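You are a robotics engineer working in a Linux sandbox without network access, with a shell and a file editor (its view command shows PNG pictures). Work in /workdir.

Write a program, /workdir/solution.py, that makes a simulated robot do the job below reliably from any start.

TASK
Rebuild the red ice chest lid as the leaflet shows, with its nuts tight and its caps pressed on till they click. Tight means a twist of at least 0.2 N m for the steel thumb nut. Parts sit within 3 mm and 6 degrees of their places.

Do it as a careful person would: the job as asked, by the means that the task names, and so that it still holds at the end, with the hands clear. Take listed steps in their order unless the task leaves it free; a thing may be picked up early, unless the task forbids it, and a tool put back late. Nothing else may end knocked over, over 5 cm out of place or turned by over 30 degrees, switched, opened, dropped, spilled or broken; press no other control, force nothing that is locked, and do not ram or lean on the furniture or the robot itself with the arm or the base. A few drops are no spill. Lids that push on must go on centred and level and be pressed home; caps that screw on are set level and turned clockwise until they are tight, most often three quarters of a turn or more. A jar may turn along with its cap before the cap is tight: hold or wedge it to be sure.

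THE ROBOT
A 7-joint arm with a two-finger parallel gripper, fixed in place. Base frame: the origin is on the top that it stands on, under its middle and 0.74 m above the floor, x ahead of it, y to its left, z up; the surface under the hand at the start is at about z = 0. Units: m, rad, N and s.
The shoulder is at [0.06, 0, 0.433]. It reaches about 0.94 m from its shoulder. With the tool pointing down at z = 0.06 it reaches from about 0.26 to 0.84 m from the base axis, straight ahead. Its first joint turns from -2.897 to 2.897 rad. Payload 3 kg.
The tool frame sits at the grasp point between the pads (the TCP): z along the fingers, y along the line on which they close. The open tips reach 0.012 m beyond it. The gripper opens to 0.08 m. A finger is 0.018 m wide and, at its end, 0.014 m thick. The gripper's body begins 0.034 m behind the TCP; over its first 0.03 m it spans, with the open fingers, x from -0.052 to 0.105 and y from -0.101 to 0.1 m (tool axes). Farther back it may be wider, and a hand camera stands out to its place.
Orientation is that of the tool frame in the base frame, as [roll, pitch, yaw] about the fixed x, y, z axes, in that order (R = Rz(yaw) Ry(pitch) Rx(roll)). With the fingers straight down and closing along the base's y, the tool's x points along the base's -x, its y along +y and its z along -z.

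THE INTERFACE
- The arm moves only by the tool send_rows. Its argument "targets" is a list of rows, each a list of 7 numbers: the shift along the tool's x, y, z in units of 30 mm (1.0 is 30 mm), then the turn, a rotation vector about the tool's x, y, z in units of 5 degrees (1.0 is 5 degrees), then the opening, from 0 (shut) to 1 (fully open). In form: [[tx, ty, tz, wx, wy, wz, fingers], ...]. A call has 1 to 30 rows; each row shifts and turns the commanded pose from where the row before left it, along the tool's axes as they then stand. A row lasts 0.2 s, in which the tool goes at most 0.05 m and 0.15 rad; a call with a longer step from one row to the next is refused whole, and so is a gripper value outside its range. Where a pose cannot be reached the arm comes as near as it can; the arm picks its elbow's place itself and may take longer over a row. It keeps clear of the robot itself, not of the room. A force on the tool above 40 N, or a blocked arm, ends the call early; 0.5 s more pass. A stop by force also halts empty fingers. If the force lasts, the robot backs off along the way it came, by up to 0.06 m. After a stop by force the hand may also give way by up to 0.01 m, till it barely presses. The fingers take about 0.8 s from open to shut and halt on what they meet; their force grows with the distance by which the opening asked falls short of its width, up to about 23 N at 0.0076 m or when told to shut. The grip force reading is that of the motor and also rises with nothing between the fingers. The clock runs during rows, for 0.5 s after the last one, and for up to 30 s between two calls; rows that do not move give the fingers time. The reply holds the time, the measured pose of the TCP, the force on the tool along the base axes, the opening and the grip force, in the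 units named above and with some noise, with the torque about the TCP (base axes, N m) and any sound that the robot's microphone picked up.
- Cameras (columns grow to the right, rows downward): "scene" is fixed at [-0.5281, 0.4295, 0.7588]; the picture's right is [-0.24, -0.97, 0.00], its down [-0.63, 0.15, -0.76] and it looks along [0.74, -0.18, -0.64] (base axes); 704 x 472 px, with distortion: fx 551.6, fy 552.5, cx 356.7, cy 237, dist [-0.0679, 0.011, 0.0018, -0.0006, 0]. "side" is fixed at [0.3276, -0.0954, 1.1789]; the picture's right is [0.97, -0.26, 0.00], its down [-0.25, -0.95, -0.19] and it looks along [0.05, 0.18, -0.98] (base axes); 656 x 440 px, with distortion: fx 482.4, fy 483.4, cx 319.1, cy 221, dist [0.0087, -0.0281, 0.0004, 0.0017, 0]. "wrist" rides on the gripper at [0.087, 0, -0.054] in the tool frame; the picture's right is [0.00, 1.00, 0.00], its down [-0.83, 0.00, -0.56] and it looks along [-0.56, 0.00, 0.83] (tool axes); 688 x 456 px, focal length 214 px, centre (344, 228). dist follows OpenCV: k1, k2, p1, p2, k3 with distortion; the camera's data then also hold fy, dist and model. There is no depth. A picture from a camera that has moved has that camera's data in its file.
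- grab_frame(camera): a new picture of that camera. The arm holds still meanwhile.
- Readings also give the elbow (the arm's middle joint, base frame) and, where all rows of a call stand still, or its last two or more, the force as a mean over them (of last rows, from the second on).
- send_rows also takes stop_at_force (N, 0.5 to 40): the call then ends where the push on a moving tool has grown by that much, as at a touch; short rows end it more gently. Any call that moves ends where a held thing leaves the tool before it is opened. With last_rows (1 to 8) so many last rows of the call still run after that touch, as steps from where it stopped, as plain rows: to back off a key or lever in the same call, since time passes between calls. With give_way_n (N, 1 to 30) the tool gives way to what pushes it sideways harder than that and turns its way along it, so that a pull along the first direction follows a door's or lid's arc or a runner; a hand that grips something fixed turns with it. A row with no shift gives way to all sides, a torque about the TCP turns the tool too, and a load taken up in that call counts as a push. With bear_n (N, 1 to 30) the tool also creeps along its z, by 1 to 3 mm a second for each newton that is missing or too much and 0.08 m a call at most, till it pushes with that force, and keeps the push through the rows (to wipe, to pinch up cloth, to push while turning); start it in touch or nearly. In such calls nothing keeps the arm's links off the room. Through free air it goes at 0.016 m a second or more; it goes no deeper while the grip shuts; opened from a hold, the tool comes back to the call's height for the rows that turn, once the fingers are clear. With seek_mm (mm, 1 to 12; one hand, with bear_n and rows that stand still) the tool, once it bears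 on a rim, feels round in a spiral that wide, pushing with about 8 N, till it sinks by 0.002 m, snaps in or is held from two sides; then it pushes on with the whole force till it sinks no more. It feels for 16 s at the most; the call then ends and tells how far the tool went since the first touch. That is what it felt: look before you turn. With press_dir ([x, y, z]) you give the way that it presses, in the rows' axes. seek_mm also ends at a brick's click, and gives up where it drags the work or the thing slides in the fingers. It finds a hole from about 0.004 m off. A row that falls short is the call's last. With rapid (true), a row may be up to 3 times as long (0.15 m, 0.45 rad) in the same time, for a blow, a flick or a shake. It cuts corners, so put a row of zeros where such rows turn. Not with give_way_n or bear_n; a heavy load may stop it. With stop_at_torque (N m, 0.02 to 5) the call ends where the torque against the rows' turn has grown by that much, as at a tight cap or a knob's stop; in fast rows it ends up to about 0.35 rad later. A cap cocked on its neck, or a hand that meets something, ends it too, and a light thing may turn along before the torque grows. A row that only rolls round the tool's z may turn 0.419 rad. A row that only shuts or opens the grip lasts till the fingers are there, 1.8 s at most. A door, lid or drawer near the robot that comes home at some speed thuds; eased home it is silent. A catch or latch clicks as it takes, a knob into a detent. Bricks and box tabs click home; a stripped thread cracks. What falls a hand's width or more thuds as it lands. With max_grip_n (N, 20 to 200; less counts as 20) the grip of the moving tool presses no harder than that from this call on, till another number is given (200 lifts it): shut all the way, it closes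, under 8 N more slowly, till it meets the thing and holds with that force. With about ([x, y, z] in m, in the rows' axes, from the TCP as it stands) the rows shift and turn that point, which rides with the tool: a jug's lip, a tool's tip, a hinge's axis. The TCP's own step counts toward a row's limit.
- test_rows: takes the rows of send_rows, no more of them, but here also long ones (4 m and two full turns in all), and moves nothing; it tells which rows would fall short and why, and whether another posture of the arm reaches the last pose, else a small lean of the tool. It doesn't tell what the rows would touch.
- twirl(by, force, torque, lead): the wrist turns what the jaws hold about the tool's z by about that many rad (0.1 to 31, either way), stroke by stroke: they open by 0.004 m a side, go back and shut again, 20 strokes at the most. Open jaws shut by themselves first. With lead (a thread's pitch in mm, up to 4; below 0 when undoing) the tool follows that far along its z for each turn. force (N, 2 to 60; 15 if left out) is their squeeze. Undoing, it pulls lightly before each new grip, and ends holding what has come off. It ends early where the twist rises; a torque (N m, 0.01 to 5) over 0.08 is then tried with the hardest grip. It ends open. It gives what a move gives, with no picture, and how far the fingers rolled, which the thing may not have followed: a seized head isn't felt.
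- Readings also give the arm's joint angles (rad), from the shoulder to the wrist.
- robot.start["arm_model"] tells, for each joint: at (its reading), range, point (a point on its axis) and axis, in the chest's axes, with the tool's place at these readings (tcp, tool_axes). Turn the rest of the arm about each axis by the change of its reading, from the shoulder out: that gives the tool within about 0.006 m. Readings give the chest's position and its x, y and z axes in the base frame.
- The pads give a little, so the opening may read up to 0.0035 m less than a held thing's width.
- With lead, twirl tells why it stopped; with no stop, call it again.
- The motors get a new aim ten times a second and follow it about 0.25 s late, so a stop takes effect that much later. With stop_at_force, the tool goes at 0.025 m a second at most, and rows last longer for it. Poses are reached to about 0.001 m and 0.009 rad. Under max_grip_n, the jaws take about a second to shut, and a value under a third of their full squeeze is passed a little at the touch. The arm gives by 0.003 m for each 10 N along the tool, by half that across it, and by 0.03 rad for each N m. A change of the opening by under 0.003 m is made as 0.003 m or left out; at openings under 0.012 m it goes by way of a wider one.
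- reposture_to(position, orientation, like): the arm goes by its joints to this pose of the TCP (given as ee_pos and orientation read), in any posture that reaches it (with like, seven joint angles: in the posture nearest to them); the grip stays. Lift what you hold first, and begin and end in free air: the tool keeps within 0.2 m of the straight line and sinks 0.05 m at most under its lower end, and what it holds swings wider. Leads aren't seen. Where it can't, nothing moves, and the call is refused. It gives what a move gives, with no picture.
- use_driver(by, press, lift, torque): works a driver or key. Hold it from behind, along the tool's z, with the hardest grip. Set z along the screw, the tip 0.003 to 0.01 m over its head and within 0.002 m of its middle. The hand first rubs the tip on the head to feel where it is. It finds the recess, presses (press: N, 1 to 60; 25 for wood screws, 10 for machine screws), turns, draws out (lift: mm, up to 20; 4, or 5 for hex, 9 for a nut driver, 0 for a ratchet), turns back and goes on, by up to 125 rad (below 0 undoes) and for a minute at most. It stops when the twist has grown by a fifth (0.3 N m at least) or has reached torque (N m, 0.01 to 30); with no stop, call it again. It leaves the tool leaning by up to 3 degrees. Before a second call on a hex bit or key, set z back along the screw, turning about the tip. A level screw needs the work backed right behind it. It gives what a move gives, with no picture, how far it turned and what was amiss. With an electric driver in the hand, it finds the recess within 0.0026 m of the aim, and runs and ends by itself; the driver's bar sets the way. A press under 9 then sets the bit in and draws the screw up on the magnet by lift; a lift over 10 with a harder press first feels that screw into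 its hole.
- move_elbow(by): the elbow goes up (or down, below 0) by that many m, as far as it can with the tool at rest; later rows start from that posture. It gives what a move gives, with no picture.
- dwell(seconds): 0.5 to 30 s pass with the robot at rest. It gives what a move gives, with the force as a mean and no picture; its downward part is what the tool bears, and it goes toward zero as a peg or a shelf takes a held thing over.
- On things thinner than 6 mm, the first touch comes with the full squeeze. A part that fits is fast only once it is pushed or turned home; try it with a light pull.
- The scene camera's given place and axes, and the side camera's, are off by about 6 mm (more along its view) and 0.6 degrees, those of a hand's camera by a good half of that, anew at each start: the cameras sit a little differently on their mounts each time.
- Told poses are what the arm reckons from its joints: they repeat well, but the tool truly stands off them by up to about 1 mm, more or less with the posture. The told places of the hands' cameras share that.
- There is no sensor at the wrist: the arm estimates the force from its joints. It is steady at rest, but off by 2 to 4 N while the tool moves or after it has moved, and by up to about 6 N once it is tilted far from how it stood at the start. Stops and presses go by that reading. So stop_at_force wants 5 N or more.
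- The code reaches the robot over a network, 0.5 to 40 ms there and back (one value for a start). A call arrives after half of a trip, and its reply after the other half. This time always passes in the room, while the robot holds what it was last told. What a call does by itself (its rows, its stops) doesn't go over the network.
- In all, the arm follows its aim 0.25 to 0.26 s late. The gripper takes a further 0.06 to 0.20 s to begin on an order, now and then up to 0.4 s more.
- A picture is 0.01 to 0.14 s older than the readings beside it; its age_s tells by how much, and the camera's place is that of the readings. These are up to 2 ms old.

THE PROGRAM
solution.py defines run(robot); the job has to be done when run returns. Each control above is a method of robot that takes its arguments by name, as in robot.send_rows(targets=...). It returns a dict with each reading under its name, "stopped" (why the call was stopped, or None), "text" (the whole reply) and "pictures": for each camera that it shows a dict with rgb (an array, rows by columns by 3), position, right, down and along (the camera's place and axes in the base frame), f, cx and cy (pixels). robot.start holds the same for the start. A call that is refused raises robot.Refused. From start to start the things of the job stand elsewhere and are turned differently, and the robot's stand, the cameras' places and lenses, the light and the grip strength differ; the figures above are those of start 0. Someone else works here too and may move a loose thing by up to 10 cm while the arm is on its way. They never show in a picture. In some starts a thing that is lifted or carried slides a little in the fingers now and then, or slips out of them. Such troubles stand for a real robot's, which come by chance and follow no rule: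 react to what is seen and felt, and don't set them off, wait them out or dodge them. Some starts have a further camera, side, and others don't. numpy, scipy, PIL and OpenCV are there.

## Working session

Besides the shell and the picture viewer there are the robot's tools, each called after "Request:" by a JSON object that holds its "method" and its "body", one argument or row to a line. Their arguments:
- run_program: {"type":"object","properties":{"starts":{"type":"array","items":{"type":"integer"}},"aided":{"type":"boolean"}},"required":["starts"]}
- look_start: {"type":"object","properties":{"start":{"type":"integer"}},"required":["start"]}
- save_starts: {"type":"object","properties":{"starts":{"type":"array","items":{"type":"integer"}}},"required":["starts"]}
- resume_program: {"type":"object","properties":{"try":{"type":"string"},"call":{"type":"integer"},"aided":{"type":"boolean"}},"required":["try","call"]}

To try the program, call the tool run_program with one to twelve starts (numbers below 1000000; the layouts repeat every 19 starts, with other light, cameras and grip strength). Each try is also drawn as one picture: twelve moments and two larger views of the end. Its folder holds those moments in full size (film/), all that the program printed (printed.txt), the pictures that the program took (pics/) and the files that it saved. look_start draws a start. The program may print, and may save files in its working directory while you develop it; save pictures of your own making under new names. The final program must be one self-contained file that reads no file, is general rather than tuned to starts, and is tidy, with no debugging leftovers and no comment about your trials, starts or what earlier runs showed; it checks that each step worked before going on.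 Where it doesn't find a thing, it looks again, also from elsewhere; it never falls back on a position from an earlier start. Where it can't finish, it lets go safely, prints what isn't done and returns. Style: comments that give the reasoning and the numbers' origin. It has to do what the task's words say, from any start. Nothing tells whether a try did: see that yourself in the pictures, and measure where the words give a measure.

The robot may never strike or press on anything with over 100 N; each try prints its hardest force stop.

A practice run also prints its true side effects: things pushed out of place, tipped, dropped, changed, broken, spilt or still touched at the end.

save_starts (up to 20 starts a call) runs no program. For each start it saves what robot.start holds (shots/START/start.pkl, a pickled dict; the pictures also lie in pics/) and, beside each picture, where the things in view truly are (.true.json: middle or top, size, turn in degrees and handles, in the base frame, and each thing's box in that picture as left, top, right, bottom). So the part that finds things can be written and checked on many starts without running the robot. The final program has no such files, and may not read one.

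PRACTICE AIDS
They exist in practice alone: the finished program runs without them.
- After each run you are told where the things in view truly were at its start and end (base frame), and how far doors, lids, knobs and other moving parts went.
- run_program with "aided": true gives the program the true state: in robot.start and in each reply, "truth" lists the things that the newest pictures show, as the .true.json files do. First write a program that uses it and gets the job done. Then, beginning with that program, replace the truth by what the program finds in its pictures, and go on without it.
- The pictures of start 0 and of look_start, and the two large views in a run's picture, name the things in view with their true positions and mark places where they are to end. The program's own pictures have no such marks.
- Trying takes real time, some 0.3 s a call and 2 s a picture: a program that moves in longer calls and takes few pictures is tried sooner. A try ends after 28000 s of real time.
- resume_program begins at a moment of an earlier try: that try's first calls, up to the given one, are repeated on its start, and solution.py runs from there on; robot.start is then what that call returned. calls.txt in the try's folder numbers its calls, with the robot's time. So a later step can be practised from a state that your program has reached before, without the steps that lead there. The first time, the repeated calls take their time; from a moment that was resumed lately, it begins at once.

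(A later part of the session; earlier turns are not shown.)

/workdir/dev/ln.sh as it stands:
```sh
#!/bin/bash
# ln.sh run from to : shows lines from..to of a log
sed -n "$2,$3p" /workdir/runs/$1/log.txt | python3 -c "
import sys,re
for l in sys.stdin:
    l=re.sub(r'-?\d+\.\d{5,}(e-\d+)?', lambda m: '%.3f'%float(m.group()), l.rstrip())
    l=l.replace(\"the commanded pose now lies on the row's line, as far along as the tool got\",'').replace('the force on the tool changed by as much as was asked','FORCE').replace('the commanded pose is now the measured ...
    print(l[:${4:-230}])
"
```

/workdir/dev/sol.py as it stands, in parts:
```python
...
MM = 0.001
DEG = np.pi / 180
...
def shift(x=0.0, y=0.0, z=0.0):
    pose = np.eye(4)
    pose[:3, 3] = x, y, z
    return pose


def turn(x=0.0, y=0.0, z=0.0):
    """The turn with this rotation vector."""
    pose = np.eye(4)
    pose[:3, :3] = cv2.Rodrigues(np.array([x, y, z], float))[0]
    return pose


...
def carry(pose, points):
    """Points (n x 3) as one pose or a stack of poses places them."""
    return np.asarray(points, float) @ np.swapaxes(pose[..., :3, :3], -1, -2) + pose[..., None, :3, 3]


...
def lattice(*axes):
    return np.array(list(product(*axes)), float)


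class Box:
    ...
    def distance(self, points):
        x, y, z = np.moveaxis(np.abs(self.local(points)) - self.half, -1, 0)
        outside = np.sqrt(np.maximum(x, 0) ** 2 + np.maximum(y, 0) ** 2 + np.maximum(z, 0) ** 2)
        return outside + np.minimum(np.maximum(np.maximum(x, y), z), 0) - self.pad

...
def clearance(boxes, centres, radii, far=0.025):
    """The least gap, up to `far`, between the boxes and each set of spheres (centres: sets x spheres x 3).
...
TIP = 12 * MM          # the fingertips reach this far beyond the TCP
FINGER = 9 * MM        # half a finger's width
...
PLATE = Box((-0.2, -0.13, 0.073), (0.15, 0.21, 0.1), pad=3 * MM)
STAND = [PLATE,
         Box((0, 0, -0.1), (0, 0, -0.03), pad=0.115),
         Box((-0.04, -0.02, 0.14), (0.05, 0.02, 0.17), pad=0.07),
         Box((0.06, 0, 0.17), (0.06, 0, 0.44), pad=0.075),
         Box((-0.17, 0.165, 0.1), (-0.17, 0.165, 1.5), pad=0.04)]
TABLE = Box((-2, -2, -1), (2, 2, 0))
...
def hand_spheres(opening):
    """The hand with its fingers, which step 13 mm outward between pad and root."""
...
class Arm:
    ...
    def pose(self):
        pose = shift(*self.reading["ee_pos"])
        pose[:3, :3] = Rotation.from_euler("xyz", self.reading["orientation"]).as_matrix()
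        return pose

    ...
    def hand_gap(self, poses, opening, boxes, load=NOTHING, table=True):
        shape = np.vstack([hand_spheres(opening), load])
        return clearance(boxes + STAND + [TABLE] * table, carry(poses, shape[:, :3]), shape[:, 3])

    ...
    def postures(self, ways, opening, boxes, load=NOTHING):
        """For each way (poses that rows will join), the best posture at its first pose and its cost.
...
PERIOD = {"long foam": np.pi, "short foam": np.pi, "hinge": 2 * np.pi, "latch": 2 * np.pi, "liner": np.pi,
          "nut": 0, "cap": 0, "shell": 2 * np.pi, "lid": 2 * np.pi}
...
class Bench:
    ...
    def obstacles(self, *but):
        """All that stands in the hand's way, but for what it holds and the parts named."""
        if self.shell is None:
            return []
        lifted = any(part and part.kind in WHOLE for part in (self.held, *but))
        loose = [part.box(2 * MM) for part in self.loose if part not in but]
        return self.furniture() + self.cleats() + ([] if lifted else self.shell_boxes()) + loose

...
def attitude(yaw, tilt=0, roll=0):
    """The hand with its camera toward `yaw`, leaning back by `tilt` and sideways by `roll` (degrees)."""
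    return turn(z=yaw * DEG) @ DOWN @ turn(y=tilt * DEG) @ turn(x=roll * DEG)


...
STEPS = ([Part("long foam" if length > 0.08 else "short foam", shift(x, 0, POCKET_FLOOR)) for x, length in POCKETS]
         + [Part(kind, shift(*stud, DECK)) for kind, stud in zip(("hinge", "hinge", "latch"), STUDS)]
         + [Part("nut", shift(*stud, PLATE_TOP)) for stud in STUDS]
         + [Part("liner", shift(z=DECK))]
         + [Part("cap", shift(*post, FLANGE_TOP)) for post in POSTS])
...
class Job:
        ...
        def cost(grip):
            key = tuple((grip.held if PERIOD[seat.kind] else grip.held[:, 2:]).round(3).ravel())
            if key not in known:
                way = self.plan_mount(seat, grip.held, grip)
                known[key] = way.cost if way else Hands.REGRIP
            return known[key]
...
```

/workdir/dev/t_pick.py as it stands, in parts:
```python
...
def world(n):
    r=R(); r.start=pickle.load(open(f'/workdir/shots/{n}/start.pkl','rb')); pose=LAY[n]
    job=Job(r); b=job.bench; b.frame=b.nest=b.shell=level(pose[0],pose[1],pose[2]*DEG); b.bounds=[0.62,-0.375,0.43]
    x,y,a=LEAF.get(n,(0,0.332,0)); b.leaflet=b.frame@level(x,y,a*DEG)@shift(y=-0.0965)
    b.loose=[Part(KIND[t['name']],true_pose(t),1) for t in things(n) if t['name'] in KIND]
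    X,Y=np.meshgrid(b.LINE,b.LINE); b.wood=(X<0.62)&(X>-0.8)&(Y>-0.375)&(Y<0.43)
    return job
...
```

```bash
cd /workdir/dev; cat > t_near.py <<'P'
from t_pick import *
for n in range(19):
    job=world(n); b=job.bench; H=job.hands; arm=job.arm
    for p in b.loose:
        if PERIOD[p.kind] or PLATE.distance(p.pose[:3,3]+(0,0,0.08))>0.062: continue
        boxes=b.obstacles(*b.loose); print(n,p.kind,p.pose[:2,3].round(3))
        yaws=np.arange(0,360,5); op=(0.024 if p.kind=='nut' else 0.0175)+0.008
        for tilt,z,short in [(0,21,0),(15,23,0),(-15,23,0),(30,24,0),(30,20,0),(38,18,0),(38,22,2),(43,22,3),(49,22,4),(49,22,8),(55,22,5),(55,22,8),(58,25,6)]:
            poses=np.array([shift(*p.pose[:3,3])@turn(z=y*DEG)@shift(-short*MM,0,z*MM)@attitude(0,tilt) for y in yaws])
            c=arm.postures(poses[:,None],op,boxes)[1]
            g=arm.hand_gap(poses,op,boxes,table=False); g[~np.isfinite(c)]=-1
            k=np.argmax(g)
            if g[k]>0: print('   tilt',tilt,'z',z,'short',short,'gap %.1f'%(g[k]*1e3),'yaw',yaws[k],'cost %.1f'%c[k], 'n',(g>0).sum())
P
python3 t_near.py
```

```text
1 nut [ 0.15 -0.18]
   tilt -15 z 23 short 0 gap 5.8 yaw 325 cost 0.7 n 13
   tilt 30 z 24 short 0 gap 13.0 yaw 160 cost 0.3 n 15
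   tilt 30 z 20 short 0 gap 12.8 yaw 165 cost 0.3 n 11
   tilt 38 z 18 short 0 gap 12.5 yaw 150 cost 0.2 n 26
   tilt 38 z 22 short 2 gap 15.8 yaw 150 cost 0.2 n 26
   tilt 43 z 22 short 3 gap 14.7 yaw 65 cost 0.4 n 28
   tilt 49 z 22 short 4 gap 15.4 yaw 65 cost 0.4 n 21
   tilt 49 z 22 short 8 gap 16.8 yaw 65 cost 0.4 n 20
   tilt 55 z 22 short 5 gap 16.8 yaw 60 cost 0.4 n 10
   tilt 55 z 22 short 8 gap 17.7 yaw 60 cost 0.4 n 9
   tilt 58 z 25 short 6 gap 18.0 yaw 60 cost 0.4 n 10
1 nut [ 0.17 -0.07]
   tilt 38 z 22 short 2 gap 2.7 yaw 160 cost 0.3 n 9
   tilt 43 z 22 short 3 gap 5.4 yaw 160 cost 0.2 n 11
   tilt 49 z 22 short 4 gap 9.9 yaw 155 cost 0.1 n 13
   tilt 49 z 22 short 8 gap 11.4 yaw 155 cost 0.1 n 13
   tilt 55 z 22 short 5 gap 16.4 yaw 165 cost 0.2 n 15
   tilt 55 z 22 short 8 gap 18.2 yaw 165 cost 0.2 n 16
   tilt 58 z 25 short 6 gap 21.5 yaw 160 cost 0.1 n 16
4 nut [ 0.04 -0.15]
   tilt 38 z 22 short 2 gap 2.7 yaw 80 cost 0.2 n 5
   tilt 43 z 22 short 3 gap 5.4 yaw 80 cost 0.2 n 7
   tilt 49 z 22 short 4 gap 8.0 yaw 75 cost 0.2 n 9
   tilt 49 z 22 short 8 gap 9.0 yaw 75 cost 0.2 n 11
   tilt 55 z 22 short 5 gap 13.1 yaw 90 cost 0.1 n 11
   tilt 55 z 22 short 8 gap 14.7 yaw 90 cost 0.1 n 11
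   tilt 58 z 25 short 6 gap 19.3 yaw 90 cost 0.1 n 11
5 nut [ 0.17 -0.06]
   tilt 38 z 22 short 2 gap 2.7 yaw 165 cost 0.3 n 8
   tilt 43 z 22 short 3 gap 5.4 yaw 160 cost 0.2 n 10
   tilt 49 z 22 short 4 gap 6.0 yaw 155 cost 0.1 n 12
   tilt 49 z 22 short 8 gap 9.0 yaw 155 cost 0.1 n 13
   tilt 55 z 22 short 5 gap 6.8 yaw 150 cost 0.1 n 4
   tilt 55 z 22 short 8 gap 8.7 yaw 150 cost 0.1 n 6
   tilt 58 z 25 short 6 gap 8.0 yaw 155 cost 0.1 n 6
6 nut [ 0.19 -0.12]
   tilt -15 z 23 short 0 gap 1.8 yaw 310 cost 0.8 n 3
   tilt 30 z 24 short 0 gap 6.2 yaw 115 cost 0.3 n 6
   tilt 30 z 20 short 0 gap 5.1 yaw 115 cost 0.2 n 4
   tilt 38 z 18 short 0 gap 12.2 yaw 115 cost 0.2 n 19
   tilt 38 z 22 short 2 gap 14.8 yaw 115 cost 0.2 n 20
   tilt 43 z 22 short 3 gap 19.5 yaw 115 cost 0.2 n 19
   tilt 49 z 22 short 4 gap 25.0 yaw 120 cost 0.2 n 18
   tilt 49 z 22 short 8 gap 25.0 yaw 110 cost 0.2 n 19
   tilt 55 z 22 short 5 gap 25.0 yaw 110 cost 0.2 n 14
   tilt 55 z 22 short 8 gap 25.0 yaw 105 cost 0.2 n 14
   tilt 58 z 25 short 6 gap 25.0 yaw 105 cost 0.3 n 15
7 cap [-0.01 -0.14]
   tilt 38 z 22 short 2 gap 0.5 yaw 80 cost 0.2 n 5
   tilt 43 z 22 short 3 gap 5.4 yaw 80 cost 0.2 n 7
   tilt 49 z 22 short 4 gap 7.6 yaw 80 cost 0.2 n 9
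   tilt 49 z 22 short 8 gap 8.2 yaw 75 cost 0.2 n 9
   tilt 55 z 22 short 5 gap 11.7 yaw 90 cost 0.2 n 11
   tilt 55 z 22 short 8 gap 13.1 yaw 90 cost 0.2 n 11
   tilt 58 z 25 short 6 gap 17.6 yaw 90 cost 0.2 n 11
9 nut [0.16 0.09]
   tilt 38 z 22 short 2 gap 2.7 yaw 185 cost 0.5 n 2
   tilt 43 z 22 short 3 gap 2.6 yaw 190 cost 0.3 n 1
   tilt 49 z 22 short 4 gap 2.7 yaw 165 cost 0.4 n 2
   tilt 49 z 22 short 8 gap 2.7 yaw 165 cost 0.4 n 4
   tilt 55 z 22 short 8 gap 0.8 yaw 155 cost 0.4 n 1
   tilt 58 z 25 short 6 gap 0.4 yaw 155 cost 0.4 n 1
12 cap [0.18 0.12]
   tilt 38 z 22 short 2 gap 0.1 yaw 160 cost 0.5 n 1
   tilt 43 z 22 short 3 gap 0.7 yaw 155 cost 0.4 n 2
   tilt 49 z 22 short 4 gap 1.0 yaw 155 cost 0.4 n 3
   tilt 49 z 22 short 8 gap 2.6 yaw 155 cost 0.4 n 4
```

```bash
cd /workdir/dev; cat > t_near2.py <<'P'
from t_pick import *
rng=np.random.default_rng(0)
for n,kind in ((9,'nut'),(12,'cap'),(5,'nut')):
    job=world(n); b=job.bench; H=job.hands; arm=job.arm
    p=min([p for p in b.loose if p.kind==kind],key=lambda p:PLATE.distance(p.pose[:3,3]+(0,0,0.08)))
    w=24 if kind=='nut' else 17.5
    for mounted in ([],STEPS[:7 if kind=='nut' else 11]):
      b.mounted=mounted; boxes=b.obstacles(*b.loose); print(n,p.kind,p.pose[:2,3].round(3),len(mounted))
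      for aside in (0,12,24):
        for rolls in ((0,),(-7,7),(-14,14)):
          G=lattice(np.arange(90,270,5),(38,43,49,55,60),(0,5,9),rolls,sorted({aside,-aside}))
          op=min(80,w+8+2*aside)*MM
          poses=[]
          for y,t,s,r,a in G:
              T=attitude(y,t,r)
              # the lowest corner of the higher finger, at the part's width, is 8 mm above the table
              low=max(min(carry(T,[(x*FINGER,side*w/2*MM,TIP)])[0,2] for x in (-1,1)) for side in (-1,1))
              poses.append(shift(*p.pose[:3,3])@shift(-s*MM*np.cos(y*DEG),-s*MM*np.sin(y*DEG),8*MM-low)@T@shift(y=a*MM))
          poses=np.array(poses); sh=hand_spheres(op); c=carry(poses,sh[:,:3])
          gs=clearance(STAND,c,sh[:,3]); go=clearance(boxes+[TABLE],c,sh[:,3])
          ok=(go>0)&(gs>0); cost=np.full(len(G),np.inf)
          idx=np.flatnonzero(ok); idx=idx[np.argsort(-gs[idx])][:60]
          if len(idx): cost[idx]=arm.postures(poses[idx][:,None],op,boxes)[1]
          idx=[i for i in idx if np.isfinite(cost[i])][:2]
          print('  aside',aside,'roll',rolls,[(G[i].astype(int).tolist(),round(gs[i]*1e3,1),round(go[i]*1e3,1)) for i in idx])
P
python3 t_near2.py | sed 's/np.float64//g'
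```

```text
9 nut [0.16 0.09] 0
  aside 0 roll (0,) [([170, 49, 9, 0, 0], (8.5), (3.3)), ([165, 49, 9, 0, 0], (7.2), (3.4))]
  aside 0 roll (-7, 7) [([175, 55, 9, -7, 0], (10.9), (0.0)), ([170, 55, 9, -7, 0], (10.6), (0.0))]
  aside 0 roll (-14, 14) [([200, 49, 9, -14, 0], (6.1), (3.0)), ([195, 49, 9, -14, 0], (5.7), (0.8))]
  aside 12 roll (0,) [([165, 55, 9, 0, -12], (9.6), (0.4)), ([165, 49, 9, 0, 12], (9.1), (3.4))]
  aside 12 roll (-7, 7) [([165, 55, 9, -7, 12], (12.9), (0.9)), ([170, 55, 9, -7, 12], (12.8), (0.9))]
  aside 12 roll (-14, 14) [([200, 49, 9, -14, 12], (7.4), (3.0)), ([195, 49, 9, -14, 12], (7.4), (0.0))]
  aside 24 roll (0,) [([175, 55, 9, 0, -24], (11.5), (0.8)), ([170, 55, 9, 0, -24], (10.7), (1.7))]
  aside 24 roll (-7, 7) [([165, 55, 9, 7, -24], (11.9), (0.8)), ([160, 55, 9, -7, 24], (10.8), (0.0))]
  aside 24 roll (-14, 14) [([165, 55, 9, -14, 24], (13.6), (1.1)), ([165, 55, 5, -14, 24], (10.6), (0.8))]
9 nut [0.16 0.09] 7
  aside 0 roll (0,) [([155, 55, 9, 0, 0], (1.5), (0.3))]
  aside 0 roll (-7, 7) [([165, 49, 9, -7, 0], (6.0), (0.7)), ([160, 55, 9, -7, 0], (4.1), (0.0))]
  aside 0 roll (-14, 14) [([170, 49, 9, -14, 0], (4.8), (3.0)), ([170, 49, 5, -14, 0], (4.8), (0.6))]
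  aside 12 roll (0,) [([190, 38, 0, 0, -12], (0.3), (2.0))]
  aside 12 roll (-7, 7) [([165, 49, 9, -7, 12], (8.5), (0.7)), ([160, 55, 9, -7, 12], (7.6), (0.9))]
  aside 12 roll (-14, 14) [([170, 49, 9, -14, 12], (7.1), (3.0)), ([170, 49, 5, -14, 12], (6.7), (0.9))]
  aside 24 roll (0,) [([160, 55, 9, 0, -24], (1.7), (1.7)), ([195, 38, 5, 0, -24], (0.8), (2.8))]
  aside 24 roll (-7, 7) [([200, 43, 5, -7, -24], (2.7), (1.0)), ([195, 43, 0, -7, -24], (2.7), (0.7))]
  aside 24 roll (-14, 14) []
12 cap [0.18 0.12] 0
  aside 0 roll (0,) [([160, 49, 9, 0, 0], (16.0), (1.8)), ([165, 49, 9, 0, 0], (16.0), (0.7))]
  aside 0 roll (-7, 7) [([165, 55, 9, -7, 0], (21.5), (0.2)), ([160, 55, 9, -7, 0], (16.8), (0.2))]
  aside 0 roll (-14, 14) [([170, 49, 9, -14, 0], (11.4), (0.3)), ([165, 49, 9, -14, 0], (10.8), (1.3))]
  aside 12 roll (0,) [([165, 49, 9, 0, -12], (14.2), (0.7)), ([160, 49, 9, 0, -12], (12.4), (1.8))]
  aside 12 roll (-7, 7) [([165, 49, 9, -7, -12], (10.8), (0.6)), ([160, 49, 9, -7, -12], (10.1), (1.9))]
  aside 12 roll (-14, 14) [([170, 49, 9, -14, -12], (7.6), (0.2)), ([165, 49, 9, -14, -12], (6.6), (0.2))]
  aside 24 roll (0,) [([165, 49, 9, 0, -24], (12.6), (0.7)), ([160, 49, 9, 0, -24], (8.9), (1.8))]
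  aside 24 roll (-7, 7) [([170, 43, 9, 7, -24], (9.2), (0.5)), ([165, 43, 9, 7, -24], (8.9), (0.5))]
  aside 24 roll (-14, 14) []
12 cap [0.18 0.12] 11
  aside 0 roll (0,) [([150, 49, 9, 0, 0], (2.3), (3.2)), ([150, 49, 5, 0, 0], (0.5), (1.2))]
  aside 0 roll (-7, 7) [([160, 55, 9, -7, 0], (16.8), (0.2)), ([160, 49, 9, -7, 0], (13.5), (0.5))]
  aside 0 roll (-14, 14) [([165, 49, 9, -14, 0], (10.8), (1.3)), ([160, 49, 9, -14, 0], (10.2), (2.6))]
  aside 12 roll (0,) []
  aside 12 roll (-7, 7) [([160, 49, 9, -7, -12], (10.1), (0.5)), ([160, 43, 9, -7, -12], (4.6), (0.3))]
  aside 12 roll (-14, 14) [([165, 49, 9, -14, -12], (6.6), (0.2)), ([160, 49, 9, -14, -12], (5.8), (0.2))]
  aside 24 roll (0,) [([150, 55, 9, 0, -24], (0.0), (0.3))]
  aside 24 roll (-7, 7) [([160, 49, 9, -7, -24], (7.0), (0.5)), ([160, 43, 9, -7, -24], (2.4), (0.3))]
  aside 24 roll (-14, 14) []
5 nut [ 0.17 -0.06] 0
  aside 0 roll (0,) [([160, 55, 9, 0, 0], (18.2), (1.7)), ([160, 55, 5, 0, 0], (15.9), (0.1))]
  aside 0 roll (-7, 7) [([200, 55, 9, -7, 0], (18.8), (0.0)), ([195, 55, 9, -7, 0], (18.5), (0.0))]
  aside 0 roll (-14, 14) [([205, 49, 9, -14, 0], (11.7), (3.0)), ([200, 49, 9, -14, 0], (10.9), (3.0))]
  aside 12 roll (0,) [([165, 55, 9, 0, -12], (16.4), (0.2)), ([160, 55, 9, 0, -12], (15.7), (1.7))]
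  aside 12 roll (-7, 7) [([165, 55, 9, -7, 12], (19.4), (0.9)), ([170, 55, 9, -7, 12], (19.2), (0.9))]
  aside 12 roll (-14, 14) [([150, 49, 9, 14, -12], (11.9), (0.6)), ([205, 49, 9, -14, 12], (11.7), (3.0))]
  aside 24 roll (0,) [([200, 55, 5, 0, -24], (17.5), (1.2)), ([195, 55, 0, 0, -24], (16.8), (1.7))]
  aside 24 roll (-7, 7) [([175, 55, 9, -7, 24], (21.1), (0.4)), ([180, 55, 9, -7, 24], (20.2), (1.7))]
  aside 24 roll (-14, 14) [([170, 55, 9, -14, 24], (21.9), (1.0)), ([165, 55, 9, -14, 24], (21.8), (0.2))]
5 nut [ 0.17 -0.06] 7
  aside 0 roll (0,) [([160, 55, 9, 0, 0], (18.2), (1.7)), ([160, 55, 5, 0, 0], (15.9), (0.1))]
  aside 0 roll (-7, 7) [([200, 55, 9, -7, 0], (18.8), (0.0)), ([195, 55, 9, -7, 0], (18.5), (0.0))]
  aside 0 roll (-14, 14) [([205, 49, 9, -14, 0], (11.7), (3.0)), ([200, 49, 9, -14, 0], (10.9), (3.0))]
  aside 12 roll (0,) [([165, 55, 9, 0, -12], (16.4), (0.2)), ([160, 55, 9, 0, -12], (15.7), (1.7))]
  aside 12 roll (-7, 7) [([165, 55, 9, -7, 12], (19.4), (0.9)), ([170, 55, 9, -7, 12], (19.2), (0.9))]
  aside 12 roll (-14, 14) [([150, 49, 9, 14, -12], (11.9), (0.6)), ([205, 49, 9, -14, 12], (11.7), (3.0))]
  aside 24 roll (0,) [([200, 55, 5, 0, -24], (17.5), (1.2)), ([195, 55, 0, 0, -24], (16.8), (1.7))]
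  aside 24 roll (-7, 7) [([175, 55, 9, -7, 24], (21.1), (0.4)), ([180, 55, 9, -7, 24], (20.2), (0.8))]
  aside 24 roll (-14, 14) [([170, 55, 9, -14, 24], (21.9), (1.0)), ([165, 55, 9, -14, 24], (21.8), (0.2))]
```

```bash
cd /workdir; bash dev/ln.sh 021_start9 36 52 330; bash dev/ln.sh 021_start12 17 29 300
```

```text
24 t37 rows [0,0,20,0,0,0,0,1] 8 -> [0.1725,0.4256,0.0461] F [-1.1,-0.2,1.1] T [0,0.09,0.24] op 0.0 23.7
25 t39 rows [0,0,6.0,0,0,0,0,4] -> [0.1732,0.4256,0.041] F [-2.4,-1.2,2.4] T [-0.01,0,0.28] op 0.0 23.0
# touch [ 0.42 -0.06 -1.5 ]
26 t40 rows [20.5,21.9,0,0,0,0,0,6] 15 -> [0.1465,0.4107,0.0407] F [-1.6,1.7,0.8] T [-0.16,0.03,0.15] op 0.0 23.5
27 t42 rows [0,0,-75.0,0,0,0,0,5] -> [0.1465,0.4099,0.1155] F [-1.5,0.8,0.4] T [-0.14,0.12,0.13] op 0.0 23.4
28 grab_frame pic 8
# DRAGGED long foam expected [146.5  410.7   15.25] 87.164 truth ([0.156,0.419,0.015],87.0,0)
29 t44 rows [0,0,0,0,0,0,38.0,1] -> [0.1464,0.4101,0.1152] F [-1.48,0.72,0.61] T [-0.14,0.13,0.12] op 0.038 0.1
30 t46 repo [0.246,0.232,0.078] -> [0.2453,0.2318,0.0773] F [-0.6,1.3,0.5] T [-0.02,0.13,0.23] op 0.038 0.1 q [0.76,0.43,0.1,2.71,0.07,0.37,0.07]
31 t48 repo [0.211,0.094,0.079] -> [0.2106,0.0944,0.0792] F [-1.2,0.6,-0.3] T [0.04,0.2,-0.06] op 0.038 0.1 q [0.19,0.46,0.18,2.82,0.21,0.61,0.08]
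32 grab_frame pic 9
# inspect [('nut',1.0,88)] [ 0.9  -0.87  0.  ]
33 t49 rows [-0.6,-0.9,39.4,0,0,0,38.0,2] -> [0.1845,0.0913,0.0492] F [-1.4,0.6,1.4] T [-0.06,-0.08,0.23] op 0.038 0.1
34 t50 rows [0,0,35.0,0,0,0,38.0,2] 6 -> [0.1632,0.089,0.0259] F [-1.0,-0.2,1.2] T [0.05,0.09,0.04] op 0.038 0.0 <<out of reach,approached as far as the arm can: row 2 (row 2: the arm would meet the robot's body; short by 0.003 m and 0.0 rad)>>
35 t51 rows [0.3,0.3,3.0,0,0.1,-0.2,38.0,1] 9.0 -> [0.1632,0.089,0.026] F [-1.0,-0.2,1.2] T [0.06,0.08,0.03] op 0.038 0.0
# FAILED the fingers did not get down to the nut
36 t53 rows [0,0,-75.0,0,0,0,38.0,4] -> [0.2135,0.0933,0.0807] F [-1.8,-0.2,1.9] T [0,-0.22,-0.14] op 0.038 0.0
# DRAG cap [0.18 0.12] (array([-0.56,-0.11,-0.82]),array([130.,  0.]))
11 t25 rows [0,0,0,0,0,0,0,1] -> [0.2296,0.2922,0.0934] F [-0.93,-0.7,-0.48] T [0.03,-0.19,0.02] op 0.0 24.5
12 t27 repo [0.221,0.129,0.093] -> [0.2207,0.1292,0.0935] F [-0.7,-0.1,0.4] T [-0.06,-0.23,0.06] op 0.0 24.5 q [0.25,0.36,0.26,2.85,0.2,0.52,0.13]
13 grab_frame pic 5
# inspect [('cap',0.75,18)] [ 0.96 -0.11  0.  ]
14 t28 rows [1.5,-0.3,51.2,0,0,0,0,3] -> [0.191,0.1235,0.052] F [-0.7,-0.2,1.9] T [-0.02,-0.18,-0.05] op 0.0 23.6
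15 t30 rows [0,0,20,0,0,0,0,1] 8 -> [0.1793,0.1208,0.0359] F [-0.3,-1.4,0.4] T [0.02,-0.18,0.01] op 0.0 23.8
16 t31 rows [-3.4,0,4.9,0,0,0,0,4] -> [0.1806,0.1212,0.0322] F [-0.5,-1.2,7.2] T [0.04,-0.18,-0.03] op 0.0 24.1
# touch [1.12 0.4  0.21]
17 t37 rows [-104.5,-24.8,-73.2,0,0,0,0,26] 15 -> [0.3095,0.1199,0.0298] F [-2.0,-1.2,-0.4] T [-0.03,-0.31,0.02] op 0.0 24.1
18 t38 rows [0,0,-75.0,0,0,0,0,5] -> [0.3514,0.1274,0.0913] F [-2.0,-1.9,0.3] T [0.04,-0.35,-0.07] op 0.0 24.5
19 grab_frame pic 6
# DRAGGED cap expected [309.98 119.99   8.5 ] -9.000 truth ([0.197,0.122,0.009],-92.0,90)
```

```bash
cd /workdir; ls runs/017_start38/pics | tail -5; ls runs/017_start38/pics | wc -l; python3 - <<'P'
import glob,cv2,numpy as np
f=sorted(glob.glob('runs/017_start38/pics/*wrist.png'))
ims=[cv2.imread(f[i]) for i in (3,int(len(f)*0.45),int(len(f)*0.7),-2)]
cv2.imwrite('/tmp/m.png',np.vstack([np.hstack(ims[:2]),np.hstack(ims[2:])]))
P
```

```text
768_wrist.png
770_wrist.json
770_wrist.png
772_wrist.json
772_wrist.png
320
```

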